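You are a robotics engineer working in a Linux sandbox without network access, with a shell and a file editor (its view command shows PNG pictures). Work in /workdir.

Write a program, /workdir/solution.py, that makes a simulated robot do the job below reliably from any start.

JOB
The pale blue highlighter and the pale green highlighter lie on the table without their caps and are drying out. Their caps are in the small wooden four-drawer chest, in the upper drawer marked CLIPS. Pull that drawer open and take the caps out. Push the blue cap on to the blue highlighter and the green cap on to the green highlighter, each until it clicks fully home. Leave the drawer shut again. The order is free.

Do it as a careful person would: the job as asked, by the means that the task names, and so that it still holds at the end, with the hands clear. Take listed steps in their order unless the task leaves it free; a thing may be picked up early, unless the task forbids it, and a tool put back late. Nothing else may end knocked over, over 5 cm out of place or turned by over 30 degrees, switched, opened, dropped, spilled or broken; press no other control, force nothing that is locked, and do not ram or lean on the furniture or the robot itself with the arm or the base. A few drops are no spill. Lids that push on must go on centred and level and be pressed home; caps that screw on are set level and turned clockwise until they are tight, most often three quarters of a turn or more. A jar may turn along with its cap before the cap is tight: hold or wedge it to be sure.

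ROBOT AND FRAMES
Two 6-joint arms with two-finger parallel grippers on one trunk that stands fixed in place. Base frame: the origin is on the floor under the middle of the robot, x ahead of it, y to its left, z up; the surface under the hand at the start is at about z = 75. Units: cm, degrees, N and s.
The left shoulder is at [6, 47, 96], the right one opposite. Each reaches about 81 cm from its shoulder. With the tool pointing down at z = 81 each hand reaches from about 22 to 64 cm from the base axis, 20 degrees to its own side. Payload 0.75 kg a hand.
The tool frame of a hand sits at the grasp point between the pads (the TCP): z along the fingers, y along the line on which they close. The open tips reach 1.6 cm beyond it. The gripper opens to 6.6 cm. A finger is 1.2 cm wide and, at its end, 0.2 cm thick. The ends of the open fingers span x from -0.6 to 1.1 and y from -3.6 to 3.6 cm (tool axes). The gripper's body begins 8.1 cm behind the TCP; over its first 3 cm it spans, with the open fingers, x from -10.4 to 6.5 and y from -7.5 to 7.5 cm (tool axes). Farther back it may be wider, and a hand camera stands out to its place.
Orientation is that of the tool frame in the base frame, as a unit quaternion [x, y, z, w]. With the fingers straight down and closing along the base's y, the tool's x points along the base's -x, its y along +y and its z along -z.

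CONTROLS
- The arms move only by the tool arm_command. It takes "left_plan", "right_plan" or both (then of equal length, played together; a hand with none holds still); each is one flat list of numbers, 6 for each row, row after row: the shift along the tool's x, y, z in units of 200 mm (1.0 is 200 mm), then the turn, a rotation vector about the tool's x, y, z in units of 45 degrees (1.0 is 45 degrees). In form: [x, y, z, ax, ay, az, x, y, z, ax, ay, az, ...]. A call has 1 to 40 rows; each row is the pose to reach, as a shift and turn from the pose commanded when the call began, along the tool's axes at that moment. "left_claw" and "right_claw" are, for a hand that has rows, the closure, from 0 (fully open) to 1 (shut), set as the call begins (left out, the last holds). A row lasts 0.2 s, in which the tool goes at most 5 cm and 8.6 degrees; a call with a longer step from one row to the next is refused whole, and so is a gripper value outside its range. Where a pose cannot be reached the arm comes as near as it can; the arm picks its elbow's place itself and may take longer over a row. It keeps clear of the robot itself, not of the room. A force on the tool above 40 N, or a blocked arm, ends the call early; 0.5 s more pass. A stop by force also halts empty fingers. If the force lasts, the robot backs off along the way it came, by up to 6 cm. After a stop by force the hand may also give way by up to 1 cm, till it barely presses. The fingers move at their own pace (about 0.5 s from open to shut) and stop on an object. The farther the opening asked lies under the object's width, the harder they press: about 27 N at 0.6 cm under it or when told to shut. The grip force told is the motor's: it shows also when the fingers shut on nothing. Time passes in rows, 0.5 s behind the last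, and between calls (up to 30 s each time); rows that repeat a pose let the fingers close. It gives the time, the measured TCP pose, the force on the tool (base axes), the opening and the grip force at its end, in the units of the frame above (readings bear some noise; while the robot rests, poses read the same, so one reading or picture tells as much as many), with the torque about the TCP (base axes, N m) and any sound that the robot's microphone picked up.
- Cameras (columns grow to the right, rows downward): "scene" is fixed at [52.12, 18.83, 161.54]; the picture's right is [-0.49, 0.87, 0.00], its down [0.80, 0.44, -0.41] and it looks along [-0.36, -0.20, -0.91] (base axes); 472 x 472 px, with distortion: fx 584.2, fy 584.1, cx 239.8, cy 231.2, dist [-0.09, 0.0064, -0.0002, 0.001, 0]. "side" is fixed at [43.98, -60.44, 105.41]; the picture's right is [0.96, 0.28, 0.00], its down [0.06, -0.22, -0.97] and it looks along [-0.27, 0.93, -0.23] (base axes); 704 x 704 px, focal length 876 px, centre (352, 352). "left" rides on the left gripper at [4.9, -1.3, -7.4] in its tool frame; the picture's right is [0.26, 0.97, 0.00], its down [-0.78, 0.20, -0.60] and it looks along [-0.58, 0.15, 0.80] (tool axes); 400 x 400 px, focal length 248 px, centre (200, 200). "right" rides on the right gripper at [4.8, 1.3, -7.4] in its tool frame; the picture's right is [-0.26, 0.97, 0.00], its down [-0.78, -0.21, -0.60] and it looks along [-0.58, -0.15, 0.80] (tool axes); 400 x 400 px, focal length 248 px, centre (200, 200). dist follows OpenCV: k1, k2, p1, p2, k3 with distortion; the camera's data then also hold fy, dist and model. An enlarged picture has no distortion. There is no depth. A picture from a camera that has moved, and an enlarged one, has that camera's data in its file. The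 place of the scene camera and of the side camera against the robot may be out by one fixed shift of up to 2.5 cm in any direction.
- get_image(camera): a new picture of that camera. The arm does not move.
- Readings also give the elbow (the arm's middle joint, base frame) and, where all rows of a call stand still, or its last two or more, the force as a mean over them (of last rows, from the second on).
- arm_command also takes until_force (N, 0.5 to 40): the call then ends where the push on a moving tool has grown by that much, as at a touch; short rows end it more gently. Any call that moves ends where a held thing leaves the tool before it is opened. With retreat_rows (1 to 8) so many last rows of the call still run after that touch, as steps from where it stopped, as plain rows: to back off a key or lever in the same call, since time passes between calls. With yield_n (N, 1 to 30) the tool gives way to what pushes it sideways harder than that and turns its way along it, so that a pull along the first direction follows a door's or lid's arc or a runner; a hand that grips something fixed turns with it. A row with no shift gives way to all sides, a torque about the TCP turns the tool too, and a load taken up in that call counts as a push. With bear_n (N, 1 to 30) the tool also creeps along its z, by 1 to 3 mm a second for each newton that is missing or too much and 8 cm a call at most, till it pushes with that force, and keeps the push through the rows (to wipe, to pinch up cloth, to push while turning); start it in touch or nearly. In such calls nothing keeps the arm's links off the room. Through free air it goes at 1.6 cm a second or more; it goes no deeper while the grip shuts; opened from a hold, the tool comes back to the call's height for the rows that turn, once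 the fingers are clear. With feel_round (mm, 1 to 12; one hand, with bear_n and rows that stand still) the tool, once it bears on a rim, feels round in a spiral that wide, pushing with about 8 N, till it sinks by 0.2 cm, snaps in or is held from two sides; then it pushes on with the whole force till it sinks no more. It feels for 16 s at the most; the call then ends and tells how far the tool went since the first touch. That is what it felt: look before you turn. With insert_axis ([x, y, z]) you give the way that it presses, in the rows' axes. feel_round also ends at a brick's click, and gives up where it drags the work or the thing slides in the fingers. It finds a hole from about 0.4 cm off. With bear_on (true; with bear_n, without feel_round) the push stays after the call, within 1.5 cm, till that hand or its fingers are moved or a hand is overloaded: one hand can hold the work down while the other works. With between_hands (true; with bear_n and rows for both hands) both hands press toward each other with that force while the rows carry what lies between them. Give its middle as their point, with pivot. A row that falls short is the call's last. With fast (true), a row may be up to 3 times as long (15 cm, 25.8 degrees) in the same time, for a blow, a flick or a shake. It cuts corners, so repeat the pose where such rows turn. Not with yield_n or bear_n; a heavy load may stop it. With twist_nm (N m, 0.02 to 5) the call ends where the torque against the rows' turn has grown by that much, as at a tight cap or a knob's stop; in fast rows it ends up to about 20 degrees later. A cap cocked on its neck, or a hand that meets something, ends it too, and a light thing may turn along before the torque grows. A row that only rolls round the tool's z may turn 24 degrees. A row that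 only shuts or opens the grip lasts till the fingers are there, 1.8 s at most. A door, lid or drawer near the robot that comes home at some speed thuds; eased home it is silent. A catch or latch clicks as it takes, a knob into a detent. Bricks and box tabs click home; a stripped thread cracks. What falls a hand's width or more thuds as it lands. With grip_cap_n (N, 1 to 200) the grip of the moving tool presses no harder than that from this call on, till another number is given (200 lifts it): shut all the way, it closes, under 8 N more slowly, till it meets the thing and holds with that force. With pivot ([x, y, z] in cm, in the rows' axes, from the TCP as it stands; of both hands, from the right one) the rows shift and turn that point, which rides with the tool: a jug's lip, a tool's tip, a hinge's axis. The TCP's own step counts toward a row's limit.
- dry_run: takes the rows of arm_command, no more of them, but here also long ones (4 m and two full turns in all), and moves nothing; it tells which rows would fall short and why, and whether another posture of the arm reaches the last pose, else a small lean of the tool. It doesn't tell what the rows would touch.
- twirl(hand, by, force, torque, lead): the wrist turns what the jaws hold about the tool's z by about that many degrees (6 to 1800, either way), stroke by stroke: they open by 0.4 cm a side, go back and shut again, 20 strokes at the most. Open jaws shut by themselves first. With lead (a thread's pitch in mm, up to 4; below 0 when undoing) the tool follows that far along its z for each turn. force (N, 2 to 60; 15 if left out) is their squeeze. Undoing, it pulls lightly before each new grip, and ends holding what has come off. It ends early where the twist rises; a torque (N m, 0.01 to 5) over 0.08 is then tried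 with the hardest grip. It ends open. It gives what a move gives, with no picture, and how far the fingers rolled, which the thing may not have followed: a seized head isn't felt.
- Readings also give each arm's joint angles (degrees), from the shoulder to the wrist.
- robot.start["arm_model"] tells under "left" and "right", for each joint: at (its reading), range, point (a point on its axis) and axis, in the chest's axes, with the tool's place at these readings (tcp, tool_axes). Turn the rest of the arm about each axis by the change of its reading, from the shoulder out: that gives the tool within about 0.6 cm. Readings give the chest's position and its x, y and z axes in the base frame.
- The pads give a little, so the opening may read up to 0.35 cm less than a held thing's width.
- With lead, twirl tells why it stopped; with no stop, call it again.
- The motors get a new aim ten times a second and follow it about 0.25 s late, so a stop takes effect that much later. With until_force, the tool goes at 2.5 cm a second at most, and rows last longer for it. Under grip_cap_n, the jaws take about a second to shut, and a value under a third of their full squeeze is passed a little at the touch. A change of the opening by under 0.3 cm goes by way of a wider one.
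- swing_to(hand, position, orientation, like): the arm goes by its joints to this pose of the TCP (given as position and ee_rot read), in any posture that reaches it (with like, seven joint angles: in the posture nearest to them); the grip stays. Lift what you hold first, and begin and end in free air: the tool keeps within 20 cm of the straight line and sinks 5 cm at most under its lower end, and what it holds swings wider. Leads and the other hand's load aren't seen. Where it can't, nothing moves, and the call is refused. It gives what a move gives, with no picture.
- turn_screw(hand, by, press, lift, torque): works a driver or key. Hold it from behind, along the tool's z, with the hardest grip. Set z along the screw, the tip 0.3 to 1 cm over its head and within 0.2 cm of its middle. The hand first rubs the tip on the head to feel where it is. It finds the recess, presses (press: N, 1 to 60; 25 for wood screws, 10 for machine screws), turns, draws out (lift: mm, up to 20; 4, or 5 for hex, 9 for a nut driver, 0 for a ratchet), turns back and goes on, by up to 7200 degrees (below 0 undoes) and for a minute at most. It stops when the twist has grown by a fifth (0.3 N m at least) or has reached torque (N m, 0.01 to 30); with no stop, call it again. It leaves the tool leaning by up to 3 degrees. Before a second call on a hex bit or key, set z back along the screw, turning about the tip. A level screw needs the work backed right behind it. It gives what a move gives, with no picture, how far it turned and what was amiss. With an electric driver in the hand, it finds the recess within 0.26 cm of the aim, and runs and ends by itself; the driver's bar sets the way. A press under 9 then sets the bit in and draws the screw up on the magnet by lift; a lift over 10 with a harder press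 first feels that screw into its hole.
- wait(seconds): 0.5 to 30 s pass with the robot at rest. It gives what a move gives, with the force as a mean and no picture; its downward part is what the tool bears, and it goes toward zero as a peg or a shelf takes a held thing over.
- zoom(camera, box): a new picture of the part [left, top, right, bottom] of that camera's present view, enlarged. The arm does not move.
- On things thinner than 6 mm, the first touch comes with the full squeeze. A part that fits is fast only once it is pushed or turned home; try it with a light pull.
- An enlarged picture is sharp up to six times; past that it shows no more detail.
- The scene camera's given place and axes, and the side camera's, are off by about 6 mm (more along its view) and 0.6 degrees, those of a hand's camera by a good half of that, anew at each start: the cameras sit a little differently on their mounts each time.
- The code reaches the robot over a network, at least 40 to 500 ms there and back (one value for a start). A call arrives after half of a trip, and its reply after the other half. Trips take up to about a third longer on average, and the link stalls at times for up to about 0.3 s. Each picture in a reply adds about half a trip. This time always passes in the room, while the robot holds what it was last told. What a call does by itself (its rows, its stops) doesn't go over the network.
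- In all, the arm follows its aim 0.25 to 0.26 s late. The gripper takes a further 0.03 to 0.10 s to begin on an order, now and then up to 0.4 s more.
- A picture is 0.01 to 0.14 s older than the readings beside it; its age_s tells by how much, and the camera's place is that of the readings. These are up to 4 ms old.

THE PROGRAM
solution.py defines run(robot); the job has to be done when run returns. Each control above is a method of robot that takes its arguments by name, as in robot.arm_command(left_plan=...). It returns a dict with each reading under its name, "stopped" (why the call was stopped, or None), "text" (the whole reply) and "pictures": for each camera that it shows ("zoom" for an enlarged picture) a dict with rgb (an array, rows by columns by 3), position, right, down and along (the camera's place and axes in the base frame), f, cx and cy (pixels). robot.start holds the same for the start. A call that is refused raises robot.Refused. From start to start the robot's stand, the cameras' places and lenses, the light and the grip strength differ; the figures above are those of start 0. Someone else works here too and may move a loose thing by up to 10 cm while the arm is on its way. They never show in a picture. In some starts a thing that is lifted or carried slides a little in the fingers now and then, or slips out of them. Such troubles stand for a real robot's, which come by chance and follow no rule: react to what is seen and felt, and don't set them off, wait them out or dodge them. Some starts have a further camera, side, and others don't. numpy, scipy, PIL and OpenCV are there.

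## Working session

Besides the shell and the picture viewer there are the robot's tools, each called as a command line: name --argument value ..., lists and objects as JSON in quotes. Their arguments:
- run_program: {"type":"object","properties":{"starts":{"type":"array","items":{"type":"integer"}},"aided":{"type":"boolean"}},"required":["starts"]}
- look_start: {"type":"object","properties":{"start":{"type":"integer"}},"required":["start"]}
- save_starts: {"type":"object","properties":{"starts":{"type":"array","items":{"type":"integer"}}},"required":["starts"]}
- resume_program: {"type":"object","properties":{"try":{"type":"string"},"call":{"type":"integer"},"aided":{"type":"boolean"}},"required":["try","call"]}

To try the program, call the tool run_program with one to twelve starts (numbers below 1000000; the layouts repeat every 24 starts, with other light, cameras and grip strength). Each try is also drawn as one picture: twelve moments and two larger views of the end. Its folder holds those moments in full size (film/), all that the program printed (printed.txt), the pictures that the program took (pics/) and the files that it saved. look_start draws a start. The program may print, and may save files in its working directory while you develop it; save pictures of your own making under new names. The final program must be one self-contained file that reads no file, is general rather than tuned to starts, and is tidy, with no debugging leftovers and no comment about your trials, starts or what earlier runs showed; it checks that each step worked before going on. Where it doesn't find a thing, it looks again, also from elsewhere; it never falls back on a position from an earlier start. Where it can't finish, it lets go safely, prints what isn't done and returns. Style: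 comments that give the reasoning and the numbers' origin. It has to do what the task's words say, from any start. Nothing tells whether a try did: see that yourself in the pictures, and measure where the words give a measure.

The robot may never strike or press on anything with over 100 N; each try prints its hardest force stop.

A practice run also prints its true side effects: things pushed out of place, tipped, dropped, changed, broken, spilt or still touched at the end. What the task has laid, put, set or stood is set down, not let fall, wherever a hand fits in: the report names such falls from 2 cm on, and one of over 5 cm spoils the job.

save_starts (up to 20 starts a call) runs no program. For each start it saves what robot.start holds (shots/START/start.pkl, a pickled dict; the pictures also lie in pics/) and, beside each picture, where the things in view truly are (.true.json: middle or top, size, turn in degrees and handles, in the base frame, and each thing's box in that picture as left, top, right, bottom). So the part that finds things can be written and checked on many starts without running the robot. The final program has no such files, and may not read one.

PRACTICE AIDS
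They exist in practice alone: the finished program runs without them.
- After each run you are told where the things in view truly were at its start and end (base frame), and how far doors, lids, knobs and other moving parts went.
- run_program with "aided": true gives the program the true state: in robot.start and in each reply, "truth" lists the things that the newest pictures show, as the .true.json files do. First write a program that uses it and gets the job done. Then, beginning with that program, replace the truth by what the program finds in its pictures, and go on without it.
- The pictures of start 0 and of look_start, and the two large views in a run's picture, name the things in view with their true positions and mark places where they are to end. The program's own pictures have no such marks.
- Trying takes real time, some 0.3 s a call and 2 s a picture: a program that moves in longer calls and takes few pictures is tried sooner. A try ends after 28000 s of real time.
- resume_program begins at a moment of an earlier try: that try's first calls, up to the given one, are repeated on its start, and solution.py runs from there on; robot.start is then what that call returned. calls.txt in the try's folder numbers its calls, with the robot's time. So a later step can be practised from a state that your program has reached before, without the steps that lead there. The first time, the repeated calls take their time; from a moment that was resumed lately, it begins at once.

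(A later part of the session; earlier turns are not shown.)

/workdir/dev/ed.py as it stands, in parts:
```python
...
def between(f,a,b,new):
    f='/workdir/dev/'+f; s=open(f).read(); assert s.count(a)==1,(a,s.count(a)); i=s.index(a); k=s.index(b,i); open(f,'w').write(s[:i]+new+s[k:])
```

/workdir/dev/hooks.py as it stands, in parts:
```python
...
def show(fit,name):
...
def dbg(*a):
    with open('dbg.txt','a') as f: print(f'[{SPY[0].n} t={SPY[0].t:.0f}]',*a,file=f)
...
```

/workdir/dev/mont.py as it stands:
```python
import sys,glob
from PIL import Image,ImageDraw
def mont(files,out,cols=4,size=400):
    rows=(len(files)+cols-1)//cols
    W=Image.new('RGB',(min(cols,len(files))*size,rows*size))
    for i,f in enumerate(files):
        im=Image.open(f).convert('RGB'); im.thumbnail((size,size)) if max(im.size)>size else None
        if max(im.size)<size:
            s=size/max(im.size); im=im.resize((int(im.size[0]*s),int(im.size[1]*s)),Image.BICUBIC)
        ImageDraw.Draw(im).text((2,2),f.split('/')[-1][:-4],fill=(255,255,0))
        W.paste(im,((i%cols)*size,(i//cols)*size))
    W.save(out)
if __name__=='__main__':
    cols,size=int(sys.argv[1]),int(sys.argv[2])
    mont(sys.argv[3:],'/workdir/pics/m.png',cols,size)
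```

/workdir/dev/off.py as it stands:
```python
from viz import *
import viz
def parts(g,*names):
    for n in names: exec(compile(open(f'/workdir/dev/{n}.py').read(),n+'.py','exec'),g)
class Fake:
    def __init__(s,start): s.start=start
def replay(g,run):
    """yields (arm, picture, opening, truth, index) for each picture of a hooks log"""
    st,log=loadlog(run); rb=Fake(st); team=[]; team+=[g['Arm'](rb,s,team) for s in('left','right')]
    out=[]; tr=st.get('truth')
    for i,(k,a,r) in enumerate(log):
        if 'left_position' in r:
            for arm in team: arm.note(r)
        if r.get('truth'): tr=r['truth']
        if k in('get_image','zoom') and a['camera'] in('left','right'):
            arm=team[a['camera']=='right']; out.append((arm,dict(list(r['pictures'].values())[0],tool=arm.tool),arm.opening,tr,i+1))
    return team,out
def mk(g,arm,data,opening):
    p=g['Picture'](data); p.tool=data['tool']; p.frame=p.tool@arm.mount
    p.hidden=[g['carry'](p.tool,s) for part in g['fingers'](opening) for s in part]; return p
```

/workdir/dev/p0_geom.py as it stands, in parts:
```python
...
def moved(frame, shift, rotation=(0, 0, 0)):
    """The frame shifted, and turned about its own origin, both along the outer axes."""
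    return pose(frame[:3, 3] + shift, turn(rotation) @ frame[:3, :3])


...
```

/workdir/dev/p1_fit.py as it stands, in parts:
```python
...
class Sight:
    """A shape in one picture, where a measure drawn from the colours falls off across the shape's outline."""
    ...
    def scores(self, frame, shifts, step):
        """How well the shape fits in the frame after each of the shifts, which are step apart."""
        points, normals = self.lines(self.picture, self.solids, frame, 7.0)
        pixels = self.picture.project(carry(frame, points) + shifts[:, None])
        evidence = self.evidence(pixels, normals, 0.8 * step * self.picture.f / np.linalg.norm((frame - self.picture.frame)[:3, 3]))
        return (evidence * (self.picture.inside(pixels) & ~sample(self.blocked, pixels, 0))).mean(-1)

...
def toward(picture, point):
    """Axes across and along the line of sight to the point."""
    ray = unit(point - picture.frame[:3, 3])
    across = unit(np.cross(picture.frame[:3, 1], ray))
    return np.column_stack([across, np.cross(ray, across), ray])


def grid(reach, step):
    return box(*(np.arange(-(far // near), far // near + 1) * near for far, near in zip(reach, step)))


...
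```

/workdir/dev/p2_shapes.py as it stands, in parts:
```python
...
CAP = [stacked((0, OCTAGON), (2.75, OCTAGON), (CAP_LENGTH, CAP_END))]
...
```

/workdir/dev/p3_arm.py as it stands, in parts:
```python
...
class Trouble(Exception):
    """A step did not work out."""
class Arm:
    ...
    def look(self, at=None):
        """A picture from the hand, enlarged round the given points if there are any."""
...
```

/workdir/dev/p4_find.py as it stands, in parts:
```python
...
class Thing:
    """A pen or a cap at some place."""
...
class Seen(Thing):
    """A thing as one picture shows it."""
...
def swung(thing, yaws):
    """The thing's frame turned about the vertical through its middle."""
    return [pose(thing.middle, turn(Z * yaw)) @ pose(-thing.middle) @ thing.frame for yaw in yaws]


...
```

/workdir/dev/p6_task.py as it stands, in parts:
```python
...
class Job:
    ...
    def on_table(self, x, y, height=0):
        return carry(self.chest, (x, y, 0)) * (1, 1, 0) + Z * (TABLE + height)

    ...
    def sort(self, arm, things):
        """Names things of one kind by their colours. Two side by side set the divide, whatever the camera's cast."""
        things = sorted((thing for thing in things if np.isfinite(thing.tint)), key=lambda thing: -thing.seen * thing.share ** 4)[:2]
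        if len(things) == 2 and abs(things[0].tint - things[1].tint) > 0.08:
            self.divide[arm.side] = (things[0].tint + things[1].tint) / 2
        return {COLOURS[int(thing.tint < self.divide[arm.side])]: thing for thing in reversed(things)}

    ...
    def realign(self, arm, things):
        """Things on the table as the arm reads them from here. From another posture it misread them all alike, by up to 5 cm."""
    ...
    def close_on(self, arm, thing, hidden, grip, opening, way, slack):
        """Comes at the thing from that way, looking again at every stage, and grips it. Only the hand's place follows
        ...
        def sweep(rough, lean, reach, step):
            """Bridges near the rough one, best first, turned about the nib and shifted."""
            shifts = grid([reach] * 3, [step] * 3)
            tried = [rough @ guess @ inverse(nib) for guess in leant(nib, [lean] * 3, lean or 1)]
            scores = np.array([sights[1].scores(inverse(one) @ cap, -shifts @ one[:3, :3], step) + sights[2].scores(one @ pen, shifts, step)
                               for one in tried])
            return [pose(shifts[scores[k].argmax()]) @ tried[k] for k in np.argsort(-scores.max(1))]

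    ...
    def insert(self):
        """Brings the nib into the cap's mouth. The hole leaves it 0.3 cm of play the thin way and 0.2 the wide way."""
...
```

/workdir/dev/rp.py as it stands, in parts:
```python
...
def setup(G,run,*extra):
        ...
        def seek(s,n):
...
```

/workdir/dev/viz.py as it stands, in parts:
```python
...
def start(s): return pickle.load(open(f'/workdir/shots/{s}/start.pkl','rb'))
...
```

```bash
cd /workdir/dev; sed -n 420,780p p6_task.py; cat hooks.py inj.py
```

```text
        self.travel(arm, moved(place @ inverse(self.held[arm][1]), Z * 3.5))
        self.see_held(arm)
        arm.move(moved(place @ inverse(self.held[arm][1]), Z * 2), 0.8)
        top = arm.tool[2, 3]
        for depth in np.arange(0.6, 5, 0.6):  # the arm gives 1 cm to 5 N, so the touch shows as a lag, and is light
            before = arm.tool[2, 3]
            arm.push(-Z * 0.6, 0.3)
            self.check_hands()
            if depth > 1.5 and top - arm.tool[2, 3] < depth - 0.5 and before - arm.tool[2, 3] < 0.35:
                break
        dbg("put", depth, difference(self.holding(arm), place))
        arm.push(Z * 0.5)
        if self.held.pop(arm)[0] is CAP:
            self.strays[self.colour] = place[:3, 3]
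        arm.grip(arm.opening + 1.5)
        arm.move(moved(arm.tool, Z * 9))

    def put_back(self, arm):
        """Frees the hand: a pen goes where it lay, a cap to a free place on the table."""
        if arm in self.held:
            shape, frame = self.held[arm]
            thing = Thing(shape, self.origins[arm])
            self.put_down(arm, (next(self.free_places(arm, thing, inverse(frame)), thing) if shape is CAP else thing).frame)

    def see_held(self, arm):
        """Finds how the thing sits in the fingers now: it may have slid or pivoted between the pads."""
        shape, frame = self.held[arm]
        picture = arm.look(carry(self.holding(arm), box((-2, 2), (-1.5, 1.5), (-4, CAP_LENGTH + 1))))
        self.check_hands()
        sight, guesses = CloseSight(picture, shape), [self.holding(arm)]
        # The ends of a cap that lay on its side are told apart more surely from here than they were from above.
        for start in [frame] + [frame @ end_for_end(CAP)] * (shape is CAP and arm is self.right):
            pivoted = [arm.tool @ pose(TIP, turn(Y * pitch)) @ pose(-TIP) @ start for pitch in range(-18, 19, 3)]
            guesses.append(sight.sweep(pivoted, arm.tool[:3, :3], (1.3, 0.07, 1.3), (0.06, 0.06, 0.06))[0])
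        fits = [Fit([sight], lambda x, guess=guess: [nudged(guess, x)], [0.3, 0.1, 0.3, 2, 5, 2], (6, 4, 3, 3)) for guess in guesses]
        fit = max(fits, key=lambda fit: fit.overall - 0.03 * fits.index(fit))
        show(fit, "held"); dbg("held", arm.side, difference(inverse(arm.tool) @ fit.frames[0], frame), np.array([fit.overall for fit in fits]), fit.seen)
        if fit.overall > 0.6:
            self.held[arm] = shape, inverse(arm.tool) @ fit.frames[0]
            if fit in fits[2:]:
                self.origins[arm] = self.origins[arm] @ end_for_end(CAP)

    # ------------------------------------------------------------ bringing the hands together

    def plan_meeting(self, cap):
        """The frame for what the right hand holds, and the turn about it of a cap that sits so in the left hand.

        Both cameras are to look down on the joint, so that it shows lit and against the bare table; and it is to be
        as low, and as far from the table's edge, as room and reach allow.
        """
        pen = self.held[self.right][1]
        obstacles, points = self.obstacles() + [table(TABLE)], hand_points(WIDE)
        spins = [180 - heading(carry(inverse(frame), arm.mount[:3, 3] * (1, 0, 1))) for arm, frame in ((self.right, pen), (self.left, cap))]
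        half_turns = round((spins[1] - spins[0]) / 180)  # the cap fits both ways round
        spin, twist = (sum(spins) - 180 * half_turns) / 2, turn(Z * 180 * half_turns)
        options = []
        for x, y, height in box((-1, -4, -7, -10), (-22, -25, -28, -31), (11, 13, 15, 17, 20, 23)):
            place = self.on_table(x, y, height)
            for yaw, rise, _ in box((-20, -10, 0, 10), (15, 25, 35), (0,)):
                frame = pose(place, turn(Z * (90 + yaw)) @ turn(Y * (90 - rise)) @ turn(Z * spin))
                tools = [frame @ inverse(pen)] + [frame @ pose(Z * gap, twist) @ inverse(cap) for gap in (2, 6)]
                views = [place - carry(tool, arm.mount[:3, 3]) for arm, tool in zip((self.right, self.left), tools)]
                behind = [place + view * height / max(-view[2], 1) for view in views]
                apart = min(4, room([pose()], behind, [other.bounds for other in self.others]))
                options.append((height - apart + 0.6 * abs(x + 2) + 0.05 * (abs(yaw) + abs(rise - 20)) + 2 * self.whim(), frame, tools, (x, y, height, yaw, rise, apart)))
        for _, frame, (right, *lefts), what in sorted(options, key=lambda option: option[0]):
            if (room(lefts + [right], points, obstacles) > 2.5 and room(lefts, points, hand_boxes(right)) > 0
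                    and self.right.reaches(right, 0.5) and self.left.reaches(lefts[0], 1) and self.left.reaches(lefts[1], 0.5)):
                dbg("meet", np.array(what))
                return frame, twist
        raise Trouble("the hands cannot be brought together")

    def meet(self, cap, opening=None):
        """Brings the left hand, in which a cap sits or is to sit so, to 7 cm before what the right hand holds."""
        left, right = self.team
        frame, self.twist = self.plan_meeting(cap)
        if room([left.tool], hand_points(left.opening), hand_boxes(frame @ inverse(self.held[right][1]))) < 3:
            self.park(left)
        self.travel(right, frame @ inverse(self.held[right][1]))
        self.travel(left, moved(self.holding(right) @ pose(Z * 7, self.twist), Z * 4) @ inverse(cap), opening)
        for arm in self.team:
            if arm in self.held:
                self.see_held(arm)
        self.greet()

    def fingers_of(self, arm, bridge):
        return [carry(bridge @ arm.tool, solid) for part in fingers(arm.opening) for solid in part]

    def greet(self):
        """Finds what the right hand holds in the left camera, and so the bridge: what turns the right arm's readings
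        into the left's. It is seen nearly end on, so the fingers round it help to tell how far off it is."""
        left, right = self.team
        shape, frame = self.held[right][0], self.holding(right)
        picture = left.look(carry(frame, box((-4, 4), (-4, 4), (-6, NOSE + 2))))
        if left in self.held:
            picture = picture.without([carry(self.holding(left), CAP[0])])
        ends, roots = ([carry(inverse(self.held[right][1]), solid) for solid in part] for part in fingers(right.opening))
        sight = CloseSight(picture, shape + ends)
        shifts, axes = grid((4, 4, 3), (0.2, 0.2, 1.5)), toward(picture, frame[:3, 3])

        def fits():
            for shift in rivals(shifts, sight.scores(frame, shifts @ axes.T, 0.2), 3):
                place = moved(frame, axes @ shift)
                view = toward(picture, place[:3, 3])
                place = moved(place, view[:, 2] * ((frame - place)[:3, 3] @ view[:, 2]))
                # Each arm's readings may be turned by 6 degrees from the truth.
                for rough in sight.sweep(leant(place, (12, 12, 8), 4), view, (0.45, 0.45, 4), (0.11, 0.11, 1))[:4]:
                    guess = sight.sweep(leant(rough, (2, 2, 2), 2), view, (0.16, 0.16, 1), (0.08, 0.08, 0.5))[0]
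                    near = CloseSight(picture.without([carry(guess, root) for root in roots]), shape + ends)
                    yield Fit([near], lambda x, guess=guess: [nudged(guess, x)], [0.5, 0.5, 0.5, 3, 3, 3], (6, 4, 3, 3))

        fit = best_of(fits(), 0.72)
        show(fit, "greet"); dbg("greet", difference(fit.frames[0], frame), fit.share, fit.seen)
        if fit.share[0] < 0.5:
            raise Trouble("the left camera does not find what the right hand holds")
        self.bridge = fit.frames[0] @ inverse(frame)

    def take_cap(self, gap):
        """The left hand takes a cap, as if it stood, that the right hand holds or that hangs on its pen at that gap."""
        cap = Thing(CAP, self.bridge @ self.holding(self.right) @ pose(Z * gap, self.twist))
        grip = moved(END_GRIP, Z * 0.15 * self.whim())
        self.close_on(self.left, cap, self.fingers_of(self.right, self.bridge), grip, 3.4, cap.frame[:3, 2], 1.5)
        return cap.frame[:3, 2]

    def hand_over(self):
        """Passes a cap that lay on its side from the right hand to the left."""
        left, right = self.team
        self.see_held(right)
        if self.held[right][1][0, 2] < 0:
            self.put_back(right)
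            raise Trouble("the cap was taken up the wrong way round")
        self.meet(inverse(END_GRIP), 3.4)
        axis = self.take_cap(0)
        self.origins[left] = pose(self.origins[right][:3, 3])
        del self.held[right]
        right.grip(3.0)
        left.move(moved(left.tool, axis * 6), 1.0)
        self.check_hands()

    # ------------------------------------------------------------ putting the cap on

    def see_joint(self, slack, again=True):
        """Fits pen and cap in both cameras at once; returns the cap's frame in the pen's."""
        left, right = self.team
        left.rest()
        self.check_hands()
        pen, cap, bridge = self.holding(right), self.holding(left), self.bridge
        sights = []
        for arm, other, pen_here, cap_here, across in ((right, left, pen, inverse(bridge) @ cap, inverse(bridge)), (left, right, bridge @ pen, cap, bridge)):
            picture = arm.look(np.vstack([carry(pen_here, box((-1.5, 1.5), (-1.5, 1.5), (-4,))), carry(cap_here, box((-1, 1), (-1, 1), (CAP_LENGTH + 0.5,)))]))
            picture = picture.without(self.fingers_of(other, across))
            sights += [CloseSight(picture.without([carry(cap_here, CAP[0])]), PEN),
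                       CloseSight(picture.without([carry(pen_here, solid) for solid in PEN[2:]]), CAP)]
        nib = pen @ pose(Z * NOSE)

        def sweep(rough, lean, reach, step):
            """Bridges near the rough one, best first, turned about the nib and shifted."""
            shifts = grid([reach] * 3, [step] * 3)
            tried = [rough @ guess @ inverse(nib) for guess in leant(nib, [lean] * 3, lean or 1)]
            scores = np.array([sights[1].scores(inverse(one) @ cap, -shifts @ one[:3, :3], step) + sights[2].scores(one @ pen, shifts, step)
                               for one in tried])
            return [pose(shifts[scores[k].argmax()]) @ tried[k] for k in np.argsort(-scores.max(1))]

        def fitted(start):
            def place(x):
                new_pen, new_cap, new_bridge = nudged(pen, x[:6]), nudged(cap, x[6:12]), start @ nudged(pen, x[12:]) @ inverse(pen)
                return [new_pen, inverse(new_bridge) @ new_cap, new_bridge @ new_pen, new_cap]

            return Fit(sights, place, [0.1, 0.05, 0.1, 1, 1, 1] * 2 + [0.3] * 3 + [min(4 * slack ** 1.5, 3)] * 3, (7, 5, 4, 3, 3))

        def fits():
            yield fitted(sweep(bridge, 0, slack, max(slack / 14, 0.04))[0])
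            for rough in sweep(bridge, 6, slack, 0.17)[:6]:  # seen end on, the pen has told little of how it leans
                yield fitted(sweep(rough, 2.5, 0.25, 0.08)[0])

        fit = best_of(fits(), 0.8)
        if fit.share[[0, 3]].min() < 0.62 and again:  # one of them has slid in its fingers
            show(fit, "joint"); dbg("TROUBLE slid?", fit.share)
            for arm in self.team:
                self.see_held(arm)
            return self.see_joint(max(slack, 1.0), False)
        if fit.share.min() < 0.4:
            show(fit, "joint"); dbg("TROUBLE lost", fit.share)
            raise Trouble("the cameras have lost sight of pen or cap")
        pen, _, pen_from_left, cap = fit.frames
        self.bridge = pen_from_left @ inverse(pen)
        self.held = {right: (PEN, inverse(right.tool) @ pen), left: (CAP, inverse(left.tool) @ cap)}
        joint = inverse(pen_from_left) @ cap
        show(fit, "joint"); dbg("joint", difference(joint, pose(axes=self.twist)), fit.share, fit.seen, "s", difference(self.bridge @ pen, bridge @ pen), true_joint())
        return joint

    def cap_at(self, gap, shift=(0, 0, 0)):
        """The left hand's pose for the cap to be in line with the pen, that far from its shoulder."""
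        return moved(self.bridge @ self.holding(self.right) @ pose(Z * gap, self.twist), shift) @ inverse(self.held[self.left][1])

    def insert(self):
        """Brings the nib into the cap's mouth. The hole leaves it 0.3 cm of play the thin way and 0.2 the wide way."""
        # The right camera sees the cap only from near by; while the bridge is rough, it is safer under the nib.
        axis = (self.bridge @ self.holding(self.right))[:3, 2]
        self.left.move(self.cap_at(3.9, 1.3 * unit(axis * axis[2] - Z)), 1.0)
        self.see_joint(1.7)
        gap, slack = 3.3, 0.7
        for _ in range(16):
            for step in (NOSE + 0.1, NOSE - 0.2, gap) if gap < NOSE else (gap,):
                self.left.move(self.cap_at(step), 0.4)
                self.check_hands()
            x, y, z = self.see_joint(slack)[:3, 3]
            if z < NOSE - 0.4 and abs(x) < 0.4 and abs(y) < 0.4:
                return
            slack = 0.5
            if gap < NOSE:  # the nib has met the rim
                gap = NOSE + 0.7
            else:
                gap = NOSE - 0.7 if z < NOSE + 0.7 and abs(x) < 0.17 and abs(y) < 0.13 else NOSE + 0.4
        raise Trouble("the nib does not go into the cap")

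    def press_home(self):
        """Both arms lean toward each other, so that the joint stays where it is, harder and harder till it snaps."""
        left, right = self.team
        left.heard = ""
        for gap in (0.7, 0.1):
            left.move(self.cap_at(gap), 0.3)
            self.see_joint(0.5)
        cap, pen, aims = self.holding(left), self.holding(right), (left.aim, right.aim)
        strains = left.strain(-cap[:3, 2], cap[:3, 3]), right.strain(pen[:3, 2], pen[:3, 3])

        def bear(start, end):
            plans = [[moved(aim, *np.split(strain * force, 2)) for force in np.linspace(start, end, 7)[1:]] for aim, strain in zip(aims, strains)]
            stopped = left.play(plans[0], None, plans[1])["stopped"]
            left.rest()
            self.check_hands()
            if stopped:
                raise Trouble("the push was stopped")

        force = 0
        while not self.clicked():
            if force == 30:  # the robot itself stops at 40 N, and its reading of force is 10 N out
                bear(force, 0)
                raise Trouble("the cap does not click home")
            force += 6
            bear(force - 6, force)
        dbg("force", force)
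        bear(force, force + 3)
        self.see_joint(0.3)
        bear(force + 3, force / 2)  # the cap comes off at a light pull, so some push stays till the fingers are open

    def clicked(self):
        heard = self.left.heard
        return max(heard.rfind("snap"), heard.rfind("click")) > heard.rfind("pop")

    def join(self):
        left, right = self.team
        for arm in self.team:
            self.see_held(arm)
        self.meet(self.held[left][1])
        axis, cap, pen = (self.bridge @ self.holding(right))[:3, 2], self.held[left][1], self.held[right][1]
        try:
            self.insert()
            self.press_home()
        except Trouble:
            engaged = carry(inverse(self.bridge @ right.tool @ pen), carry(left.tool @ cap, Z * 0))[2] < NOSE
            left.move(moved(left.tool, axis * 7), 1.0, None if left in self.held else 3.4)
            if engaged and right in self.held and left not in self.held:
                self.take_cap(0.8)
                left.move(moved(left.tool, axis * 7), 1.0)
            raise
        del self.held[left]
        left.grip(3.0)
        left.move(left.tool @ pose(-Z * 7))
        if not self.clicked():
            raise Trouble("the cap has come off again")
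        self.held[right] = CAPPED, self.held[right][1]
        self.capped.add(self.colour)

    # ------------------------------------------------------------ the whole job

    def prepare(self):
        self.calibrate(self.right, [pose((x, y, 101), hand_axes(0, lean)) for x, y, lean in ((38, -20, 12), (42, -28, 30), (34, -12, 45))])
        self.calibrate(self.left, [pose((x, y, 105), hand_axes(0, lean)) for x, y, lean in ((24, 16, 28), (30, 24, 40), (26, 6, 15))])

    def lay_back(self):
        """Lays the capped pen where it was found, and makes sure that it lies there with its cap on."""
        right, home = self.right, self.homes[self.colour]
        for _ in range(2):
            laid = right in self.held
            if laid:
                origin = self.origins[right]  # it is to rest on the same facet as there
                self.put_down(right, pose(home[:3, 3], turn(Z * (heading(home[:3, 2]) - heading(origin[:3, 2]))) @ origin[:3, :3]))
            try:
                pen, others = self.find(CAPPED)
            except Trouble:
                self.capped.remove(self.colour)
                self.strays[self.colour] = home[:3, 3]
                raise
            if pen.frame[:3, 2] @ home[:3, 2] < 0:  # capped, it looks the same both ways, and a fall does not swing it far
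                pen = Thing(CAPPED, pen.frame @ end_for_end(CAPPED), pen.tint)
            dbg("laid", pen.middle - carry(home, middle_of(CAPPED)), angle(pen.frame[:3, 2], home[:3, 2]))
            if laid or np.linalg.norm((pen.frame - home)[:2, 3]) < 2 and angle(pen.frame[:3, 2], home[:3, 2]) < 15:
                return
            grip = self.choose_grip(right, pen, others, False, home)
            if not grip:
                return
            self.pick(right, pen, others, *grip)

    def do_pen(self):
        left, right = self.team
        self.check_hands()
        while self.colour not in self.capped:
            if right in self.held and self.held[right][0] is CAP:
                self.hand_over()
            elif right not in self.held and (left in self.held or self.colour not in self.strays):
                self.fetch(PEN)  # first, as a rule: it can wait low over the table, where a fall does no harm
            elif left not in self.held:
                self.fetch(CAP)
            else:
                self.join()
        self.lay_back()

    def free_hands(self):
        for arm in self.team:
            self.put_back(arm)

    def shut_drawer(self):
        if self.out > 0.3 or not self.views:
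            self.slide_drawer(0)

    def persist(self, tries, step):
        """Whether the step worked out within so many tries. Each try begins from how things are then."""
        for self.setbacks in range(tries):
            try:
                if self.setbacks:
                    for arm in self.team:
                        arm.relax()
                step()
                return True
            except Trouble as trouble:
                dbg("TROUBLE", trouble, [t["centre"] + [t["yaw"], t["tilt"]] for t in truth("highlighter") + truth("highlighter cap")])
                print(f"Setback: {trouble}.")
        return False

    def do(self):
        """Does the job, and returns what is left undone."""
        if self.persist(3, self.prepare) and self.persist(4, self.open_drawer):
            for self.colour in COLOURS:
                if not self.persist(10, self.do_pen) and not self.persist(3, self.free_hands):
                    break
        undone = [f"the {colour} highlighter is not capped" for colour in COLOURS if colour not in self.capped]
        if self.held:
            undone.append("no place was found to set down what is held")
        if self.out > 0.3 and not self.persist(4, self.shut_drawer):
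            undone.append("the drawer is not shut")
        return undone


def run(robot):
    undone = Job(robot).do()
    print("Not done: " + "; ".join(undone) + "." if undone else "Both caps are on and the drawer is shut.")

# ======== development hooks
import pickle, sys, time, os
np.set_printoptions(precision=2, suppress=True, linewidth=220)
LOG=[]; TRUTH={}; STATE={}; JOB=[]; SHAPES=[id(PEN),id(CAP),id(CAPPED)]
_job_init=Job.__init__
def _spy_job(self,robot): _job_init(self,robot); JOB[:]=[self]
Job.__init__=_spy_job
class Spy:
    def __init__(s,r): s._r=r; s.start=r.start; s.Refused=r.Refused; s.t=0; s.n=0; s._keep(r.start)
    def _keep(s,r):
        if r.get('truth'): TRUTH['now']=r['truth']
        if 'time' in r: s.t=r['time']
    def __getattr__(s,k):
        f=getattr(s._r,k)
        def g(**a):
            s.n+=1
            if JOB and k in('zoom','get_image'):
                j=JOB[0]; STATE[s.n]=dict(mounts=[a.mount for a in j.team],held={a.side:(SHAPES.index(id(v[0])),v[1]) for a,v in j.held.items()},bridge=j.bridge,twist=j.twist,chest=j.chest,out=j.out)
            r=f(**a); s._keep(r)
            LOG.append((k,a,{x:y for x,y in r.items()}))
            if r.get('stopped'): dbg('   STOP',r['stopped'])
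            for key in r:
                if 'sound' in key or 'hear' in key: dbg('   SOUND',key,r[key])
            return r
        return g
def truth(name): return [t for t in TRUTH.get('now',[]) if t['name']==name]
def true_joint():
    P=[t for t in truth('highlighter') if t['centre'][2]>78]; C=[t for t in truth('highlighter cap') if t['tilt']>20 and t['centre'][2]>78]
    if not P or not C: return ''
    def d(t): a,b=np.radians([t['yaw'],t['tilt']]); g=np.sign(np.sin(a)); return np.array([g*np.cos(a)*np.sin(b),g*np.sin(a)*np.sin(b),np.cos(b)])
    p,c=P[0],C[0]; z=d(p); z=z*np.sign(z[1]); w=d(c); w=w*np.sign(w[1]); y=unit(np.cross(Z,z)); x=np.cross(y,z)
    v=np.array(c['centre'])-1.8*w-np.array(p['centre'])-3.45*z
    return f"TRUE {np.array([v@x,v@y,v@z])} {p['yaw']:.0f}/{p['tilt']} {c['yaw']:.0f}/{c['tilt']}"
NF=[0]
_fit_init=Fit.__init__
def _spy_fit(self,sights,place,spread,reaches,start=None):
    _fit_init(self,sights,place,spread,reaches,start)
    self._dbg=(sights,place(np.zeros(len(spread)) if start is None else np.array(start,float)))
Fit.__init__=_spy_fit
def show(fit,name):
    sights,f0=fit._dbg; pics={}
    for s,a,b in zip(sights,f0,fit.frames):
        p=s.picture
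        if id(p.rgb) not in pics:
            im=np.ascontiguousarray((255*(p.rgb[...,::-1]/255.)**.75).astype(np.uint8))
            pics[id(p.rgb)]=im
        im=pics[id(p.rgb)]
        pts,nr,fd,cl=s.edges(b,3); px=p.project(carry(b,pts)); ok=cl&(abs(((px-fd)*nr).sum(1))<1.5)
        for q,o in zip(px,ok): cv2.circle(im,(int(q[0]*8-4),int(q[1]*8-4)),5,(0,200,0) if o else (0,0,255),-1,cv2.LINE_AA,3)
    os.makedirs('dbg',exist_ok=True)
    for im in pics.values():
        NF[0]+=1
        cv2.putText(im,f'{np.round(fit.share,2)} {fit.seen}',(3,im.shape[0]-6),0,.42,(0,255,255),1,cv2.LINE_AA)
        cv2.imwrite(f'dbg/{NF[0]:03d}_{name}.jpg',im,[1,90])
SPY=[None]
def dbg(*a):
    with open('dbg.txt','a') as f: print(f'[{SPY[0].n} t={SPY[0].t:.0f}]',*a,file=f)
_run=run
def run(robot):
    SPY[0]=Spy(robot)
    try: _run(SPY[0])
    except Exception as e:
        import traceback; dbg(traceback.format_exc()); print('CRASH',repr(e))
    finally: pickle.dump((robot.start,LOG),open('log.pkl','wb')); pickle.dump(STATE,open('state.pkl','wb'))

# ======== practice only: lets the cap or the pen go at chosen moments, to exercise the recovery
def _inject(name, arm_side, when=1):
    old = getattr(Job, name); count = [0]
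    def new(self, *a, **k):
        count[0] += 1
        arm = getattr(self, arm_side)
        if count[0] == when and arm in self.held:
            dbg("TROUBLE (practice drop)", name); arm.grip(3.0); arm.grip(0); arm.grip(0); self.check_hands()
        return old(self, *a, **k)
    setattr(Job, name, new)
```

```bash
cd /workdir/dev; cat rp.py ed.py s.sh d.sh tr.py; cat t32.py; ls ../runs | tail -30; grep -h realign ../runs/028_*/dbg.txt | cut -c1-150
```

```text
"""replays a hooks log: pictures are served in order, arm readings follow"""
from off import *
import os,shutil
def setup(G,run,*extra):
    parts(G,'p0_geom','p1_fit','p2_shapes','p3_arm','p4_find','p5_plan','p6_task',*extra); G.setdefault('run',None); parts(G,'hooks')
    st,log=loadlog(run); os.makedirs('/tmp/rp',exist_ok=True); os.chdir('/tmp/rp'); shutil.rmtree('dbg',ignore_errors=True)
    class Rb:
        start=st; n=0
        def seek(s,n):
            for k,a,r in log[:n-1]:
                if 'left_position' in r:
                    for arm in j.team: arm.note(r)
            s.n=n-1
            f=f'/workdir/runs/{run}/state.pkl'
            if os.path.exists(f):
                S=pickle.load(open(f,'rb')); t=S[min(k for k in S if k>=n)]
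                for a,m in zip(j.team,t['mounts']): a.mount=m
                j.held={a:([G['PEN'],G['CAP'],G['CAPPED']][t['held'][a.side][0]],t['held'][a.side][1]) for a in j.team if a.side in t['held']}
                j.bridge,j.twist,j.chest,j.out=t['bridge'],t['twist'],t['chest'],t['out']
        def _pic(s,camera,**kw):
            while not(log[s.n][0] in('zoom','get_image') and log[s.n][1]['camera']==camera): s.n+=1
            r=log[s.n][2]; s.n+=1
            if r.get('truth'): G['TRUTH']['now']=r['truth']
            d=list(r['pictures'].values())[0]; return {'pictures':{'zoom':d,camera:d}}
        zoom=get_image=_pic
        def wait(s,**k): return {}
    rb=Rb(); j=G['Job'](rb); G['dbg']=lambda *a: print(rb.n,' '.join(' '.join(map(str,a)).split()))
    return j,rb,log
def sub(f,a,b,n=1):
    f='/workdir/dev/'+f; s=open(f).read(); assert s.count(a)>=1,(f,a); assert n==0 or s.count(a)==n,(f,a,s.count(a)); open(f,'w').write(s.replace(a,b))
def between(f,a,b,new):
    f='/workdir/dev/'+f; s=open(f).read(); assert s.count(a)==1,(a,s.count(a)); i=s.index(a); k=s.index(b,i); open(f,'w').write(s[:i]+new+s[k:])
#!/bin/bash
# short account of each start of a run
for d in /workdir/runs/$1_*; do echo "== $(basename $d) $(tail -1 $d/calls.txt)"; grep -h "TROUBLE\|STOP\|SOUND\|Error\|laid" $d/dbg.txt | sed 's/  */ /g' | cut -c1-${2:-230}; done
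#!/bin/bash
# usage: d.sh run [first line] [last line] [width]
sed -n "${2:-1},${3:-9999}p" /workdir/runs/$1/dbg.txt | sed 's/np.float64//g; s/np.float32//g; s/np.int64//g; s/  */ /g; s/\(TROUBLE[^[]*\)\[\[.*/\1/' | cut -c1-${4:-170}
import pickle,sys
st,log=pickle.load(open(f'/workdir/runs/{sys.argv[1]}/log.pkl','rb')); last={}
for i,(k,a,r) in enumerate(log):
    T=[(t['name'][-3:],tuple(t['centre']),t.get('yaw'),t.get('tilt')) for t in r.get('truth',[]) or [] if 'highl' in t['name'] and t['centre'][2]<float(sys.argv[2] if len(sys.argv)>2 else 78)]
    new=[t for t in T if t not in last.get('s',set())]
    if new: print(i+1,new); last.setdefault('s',set()).update(new)
# replays examine and greet
from rp import *
import glob,re,time
G=globals(); K=0
for d in sorted(sum([glob.glob('/workdir/runs/'+a) for a in sys.argv[2:]],[])):
    run_=d.split('/')[-1]; j,rb,log=setup(G,run_); txt=open(d+'/dbg.txt').read()
    for m in re.finditer(r'\[(\d+) t=\d+\] '+sys.argv[1]+' (.*)',txt):
        n=int(m.group(1)); print(run_,'OLD',' '.join(m.group(2).split())[-60:]); t=time.time()
        if sys.argv[1]=='examine':
            rb.seek(n-2); j.left.still=True; sh_=G['show']; G['show']=lambda *a:None
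            f=best_of(chest_fits(j.left.look(),j.chest,-COLUMN,j.out,0.6),0.9); j.chest,j.out=f.frames[-1],f.out; G['show']=sh_
            caps=in_drawer(j.left.look(),j.drawer); j.examine(j.left,max(caps,key=lambda c:c.tint))
        else:
            rb.seek(n); j.left.still=True
            try: j.greet()
            except Trouble as e: print(e)
        shutil.copy(sorted(glob.glob('dbg/*'))[-1],f'/tmp/k/{K:02d}_{run_}.jpg'); K+=1; print('    ',round(time.time()-t,1),'s')
022_start9
023_start8
024_start1
024_start12
024_start5
024_start8
024_start9
025_start1
025_start13
025_start14
025_start15
025_start16
025_start17
026_start13
026_start15
026_start18
026_start19
026_start20
026_start21
026_start22
026_start23
027_start0
027_start1
027_start2
027_start3
028_start1
028_start13
028_start2
028_start3
028_start4
[49 t=65] realign [-0.06  1.35 -0.9 ] [ 0.06 -0.21  1.55] 1.0 86 0.04 0.14
[49 t=65] realign [-0.06  1.35 -0.9 ] [-0.3  -0.4   0.95] 1.0 68 -0.1 -0.15
[116 t=170] realign [ 0.26  0.43 -0.01] [-0.12 -0.27  0.53] 1.0 42 0.11 0.13
[116 t=170] realign [ 0.26  0.43 -0.01] [ 0.05 -0.07  0.23] 1.0 74 0.05 0.09
[116 t=170] realign [ 0.26  0.43 -0.01] [-0.25 -0.03  0.42] 1.0 74 -0.1 -0.15
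[152 t=231] realign [0.13 0.21 0.02] [-0.15 -0.18  0.42] 1.0 41 0.14 0.15
[152 t=231] realign [0.13 0.21 0.02] [0.51 0.01 0.77] 1.0 38 0.12 0.1
[152 t=231] realign [0.13 0.21 0.02] [-0.06 -0.04  0.22] 1.0 89 -0.13 -0.15
[200 t=309] realign [-0.04  1.03  0.09] [ 0.07 -0.06  0.5 ] 1.0 87 0.02 0.09
[200 t=309] realign [-0.04  1.03  0.09] [-0.3  -0.14  0.17] 1.0 71 -0.1 -0.15
[296 t=464] realign [0.14 0.73 0.05] [-0.04 -0.06  0.53] 1.0 85 -0.09 -0.15
[296 t=464] realign [0.14 0.73 0.05] [ 0.28 -0.5   0.28] 0.96 67 0.07 0.11
[48 t=66] realign [ 1.76 -2.7  -1.38] [0.07 0.54 1.99] 1.0 74 0.1 0.11
[48 t=66] realign [ 1.76 -2.7  -1.38] [ 0.26 -0.24  0.09] 0.52 31 -0.12 -0.17
[56 t=78] realign [ 1.68 -2.92 -1.47] [0.24 0.76 2.11] 1.0 76 0.07 0.1
[56 t=78] realign [ 1.68 -2.92 -1.47] [ 0.   -0.11 -0.02] 0.62 26 -0.12 -0.18
[190 t=336] realign [0.2  0.86 0.17] [ 0.26 -0.02  0.11] 1.0 39 0.07 0.11
[229 t=396] realign [ 0.54 -2.69 -1.41] [ 0.04 -0.12  1.78] 1.0 31 0.03 0.01
[229 t=396] realign [ 0.54 -2.69 -1.41] [ 0.  0. -0.] 0.0 0 nan -0.15
[229 t=396] realign [ 0.54 -2.69 -1.41] [-0.47  0.74  0.98] 1.0 41 0.1 0.08
[268 t=465] realign [ 1.86 -2.55 -0.42] [-0.06  0.6   1.12] 1.0 86 0.07 0.1
[268 t=465] realign [ 1.86 -2.55 -0.42] [-0.56 -0.04  0.39] 1.0 34 -0.18 -0.16
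[372 t=634] realign [ 1.46 -1.21 -0.22] [ 0.1  -0.49  0.94] 1.0 80 -0.12 -0.16
[372 t=634] realign [ 1.46 -1.21 -0.22] [ 0.65 -0.02  1.18] 1.0 55 0.01 0.11
[48 t=69] realign [ 1.85 -3.97 -2.46] [0.26 0.5  1.  ] 0.62 65 0.06 0.07
[56 t=83] realign [ 1.85 -3.96 -2.48] [ 0.16 -0.04 -0.55] 0.58 59 0.06 0.08
[64 t=97] realign [ 1.84 -3.94 -2.51] [0.27 0.59 1.29] 0.73 63 0.06 0.07
[64 t=97] realign [ 1.84 -3.94 -2.51] [-0.16 -0.53 -0.14] 0.67 21 -0.05 -0.18
[239 t=410] realign [ 1.42 -1.67  0.  ] [ 0.19  0.11 -0.02] 0.13 30 0.04 0.02
[307 t=539] realign [-0.74 -2.81 -2.16] [-0.4  -0.22  0.11] 0.37 41 0.05 0.01
[587 t=1055] realign [ 1.7  -1.59  0.78] [-0.07 -0.23  0.25] 0.99 81 -0.15 -0.18
[587 t=1055] realign [ 1.7  -1.59  0.78] [ 0.45 -0.1   0.65] 0.85 39 0.03 0.08
[48 t=58] realign [-0.36 -0.42 -0.02] [0.06 0.04 0.38] 0.98 85 0.06 0.07
[48 t=58] realign [-0.36 -0.42 -0.02] [-0.22 -0.07  0.41] 1.0 63 -0.17 -0.2
[61 t=75] realign [-0.22 -0.97 -0.06] [0.06 0.   0.32] 0.99 87 0.05 0.06
[61 t=75] realign [-0.22 -0.97 -0.06] [-0.1   0.05 -0.06] 1.0 19 -0.23 -0.19
[151 t=221] realign [-0.24 -0.06  0.01] [-0.05  0.23  0.05] 1.0 30 0.15 0.17
[151 t=221] realign [-0.24 -0.06  0.01] [ 0.02  0.02 -0.08] 1.0 7 -0.1 -0.13
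[151 t=221] realign [-0.24 -0.06  0.01] [-0.02 -0.06 -0.08] 0.79 19 0.03 0.04
[170 t=246] realign [-0.23 -0.97 -0.06] [ 0.09 -0.11  0.32] 0.99 84 0.06 0.08
[170 t=246] realign [-0.23 -0.97 -0.06] [-0.    0.06 -0.  ] 1.0 24 -0.22 -0.19
[251 t=371] realign [-0.12 -0.48 -0.04] [-0.06  0.17  0.02] 1.0 86 -0.17 -0.19
[251 t=371] realign [-0.12 -0.48 -0.04] [-0.  0. -0.] 0.0 0 nan 0.05
[271 t=396] realign [-0.37 -0.42 -0.02] [ 0.1   0.07 -0.15] 1.0 88 -0.18 -0.18
[271 t=396] realign [-0.37 -0.42 -0.02] [-0.  0.  0.] 0.0 0 nan 0.07
[48 t=59] realign [-0.79 -0.08  0.03] [ 0.06 -0.24  0.21] 1.0 83 0.08 0.04
[48 t=59] realign [-0.79 -0.08  0.03] [-0.09 -0.1   0.36] 1.0 54 -0.16 -0.17
[207 t=424] realign [-0.89 -0.22 -0.99] [ 0.21 -0.08  0.91] 1.0 84 -0.15 -0.16
[207 t=424] realign [-0.89 -0.22 -0.99] [ 0.13 -0.01  0.35] 1.0 41 0.1 0.03
```

```bash
cd /workdir/dev; mkdir -p bak3; cp p*.py bak3/; cat > /tmp/e.py <<'EOF'
import sys; sys.path.insert(0,'/workdir/dev')
from ed import *
between('p6_task.py','    def realign(self, arm, things):','    def close_on(', '''    def realign(self, arm, things):
        """Things on the table as the arm reads them from here. From farther off it misread them all alike, by up to 5 cm."""
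        picture = arm.look()
        sights, axes = [Sight(picture, thing.shape, brightness, 0.02) for thing in things], toward(picture, things[0].middle)
        shifts = grid((6, 6, 3), (0.25, 0.25, 1)) @ axes.T
        shift = shifts[sum(sight.scores(thing.frame, shifts, 0.5) for sight, thing in zip(sights, things)).argmax()]
        for sight, thing in zip(sights, things):
            expected = Thing(thing.shape, moved(thing.frame, shift))
            guess = sight.sweep(swung(expected, range(-9, 10, 3)), axes, (1.2, 1.2, 2), (0.12, 0.12, 0.5))[0]
            found = Seen(sight, guess, [1, 1, 1, 5, 3, 3], 0.4)
            show(found.fit, "realign"); dbg("realign", shift, found.middle - expected.middle, round(found.share, 2), found.seen, round(found.tint, 2), round(thing.tint, 2))
            if thing is not things[0] and (found.seen < 30 or thing.shape is CAP):  # too little shows to judge by
                yield expected
            elif found.share < 0.55 or abs(found.tint - thing.tint) > 0.15:  # the two colours' tints are 0.25 apart
                raise Trouble("things no longer lie as they were seen")
            else:
                yield Thing(thing.shape, moved(thing.frame, found.middle - thing.middle))

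''')
EOF
python3 /tmp/e.py; cat > t37.py <<'EOF'
# replays realign
from rp import *
import glob,re,time
G=globals()
for d in sorted(sum([glob.glob('/workdir/runs/'+a) for a in sys.argv[1:]],[])):
    run_=d.split('/')[-1]; j,rb,log=setup(G,run_); txt=open(d+'/dbg.txt').read(); done=set()
    for m in re.finditer(r'\[(\d+) t=\d+\] realign (.*)',txt):
        n=int(m.group(1))
        if n in done: continue
        done.add(n)
        tb=list(re.finditer(r'\[(\d+) t=\d+\] table (\w+)',txt[:m.start()]))[-1]; k=int(tb.group(1)); arm=getattr(j,tb.group(2))
        rb.seek(k); arm.still=True; things=on_table(arm.look())
        rb.seek(n); arm=getattr(j,log[n-1][1]['camera']); arm.still=True
        things.sort(key=lambda t:np.linalg.norm((t.middle-arm.tool[:3,3])[:2]-np.array([0,3])))
        print(run_,n); t=time.time()
        try: list(j.realign(arm,things))
        except Trouble as e: print('   ',e)
        print('   ',round(time.time()-t,1),'s')
EOF
python3 t37.py '028_start[12]' 2>&1 | cut -c1-130
```

```text
028_start1 49
49 realign [-0.06 1.35 -0.9 ] [ 0.07 -0.2 1.61] 1.0 87 0.04 0.14
49 realign [-0.06 1.35 -0.9 ] [ 1.08 0.98 -1.71] 0.87 70 -0.09 -0.15
    0.5 s
028_start1 116
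116 realign [ 0.26 0.43 -0.01] [-0.11 -0.24 0.58] 1.0 43 0.11 0.13
116 realign [ 0.26 0.43 -0.01] [-0.22 -0.09 0.21] 1.0 74 -0.1 -0.15
116 realign [ 0.26 0.43 -0.01] [ 0.06 -0.07 0.25] 1.0 74 0.05 0.09
    0.6 s
028_start1 152
152 realign [0.13 0.21 0.02] [-0.15 -0.2 0.47] 1.0 42 0.14 0.15
152 realign [0.13 0.21 0.02] [-0.08 -0.04 0.16] 1.0 89 -0.13 -0.15
152 realign [0.13 0.21 0.02] [-0.02 0.88 0.17] 1.0 41 0.12 0.1
    0.6 s
028_start1 200
200 realign [-0.04 1.03 0.09] [ 0.08 -0.06 0.53] 1.0 86 0.02 0.09
200 realign [-0.04 1.03 0.09] [-0.16 -0.03 -0.11] 0.99 68 -0.1 -0.15
    0.5 s
028_start1 296
296 realign [0.14 0.73 0.05] [-0.04 -0.06 0.53] 1.0 87 -0.09 -0.15
296 realign [0.14 0.73 0.05] [-1.39 0.79 -2.14] 0.98 66 0.06 0.11
    0.5 s
028_start2 48
48 realign [ 1.85 -3.97 -2.46] [0.36 1.39 3.24] 1.0 74 0.05 0.07
48 realign [ 1.85 -3.97 -2.46] [ 1.06 -0.4 -0.15] 0.93 14 -0.24 -0.18
    0.6 s
028_start2 56
56 realign [ 1.89 -4.42 -3.53] [0.28 1.97 4.23] 1.0 72 0.04 0.08
56 realign [ 1.89 -4.42 -3.53] [ 1.08 0.86 -1.54] 0.57 23 -0.05 -0.18
    0.5 s
028_start2 64
64 realign [ 1.86 -5.43 -3.65] [ 0.13 0.92 -0.26] 0.71 58 0.06 0.07
64 realign [ 1.86 -5.43 -3.65] [ 1.38 1.17 -2.01] 0.71 21 -0.05 -0.18
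    0.5 s
028_start2 239
239 realign [ 1.58 -1.72 -0.18] [-0.84 0.41 0.92] 0.55 38 0.05 0.05
239 realign [ 1.58 -1.72 -0.18] [ 0.8 -0.17 -1.46] 0.3 27 0.05 0.02
239 realign [ 1.58 -1.72 -0.18] [ 2.29 -0.94 -1.48] 1.0 40 -0.15 -0.09
    0.3 s
028_start2 307
307 realign [-0.77 -2.76 -2.22] [ 0.62 -0.47 -2.14] 0.4 20 0.03 0.01
    things no longer lie as they were seen
    0.2 s
028_start2 587
587 realign [ 1.7 -1.59 0.78] [-0.07 -0.23 0.25] 0.99 81 -0.15 -0.18
587 realign [ 1.7 -1.59 0.78] [-0.01 0.52 0.17] 0.91 43 0.02 0.08
    0.4 s
```

```bash
cd /workdir/dev; python3 t37.py '028_start2' >/dev/null 2>&1; ls /tmp/rp/dbg; cd /workdir; python3 dev/mont.py 4 400 /tmp/rp/dbg/00[1-9]* /tmp/rp/dbg/01[0-2]*
```

```text
001_realign.jpg
002_realign.jpg
003_realign.jpg
004_realign.jpg
005_realign.jpg
006_realign.jpg
007_realign.jpg
008_realign.jpg
009_realign.jpg
010_realign.jpg
011_realign.jpg
012_realign.jpg
```

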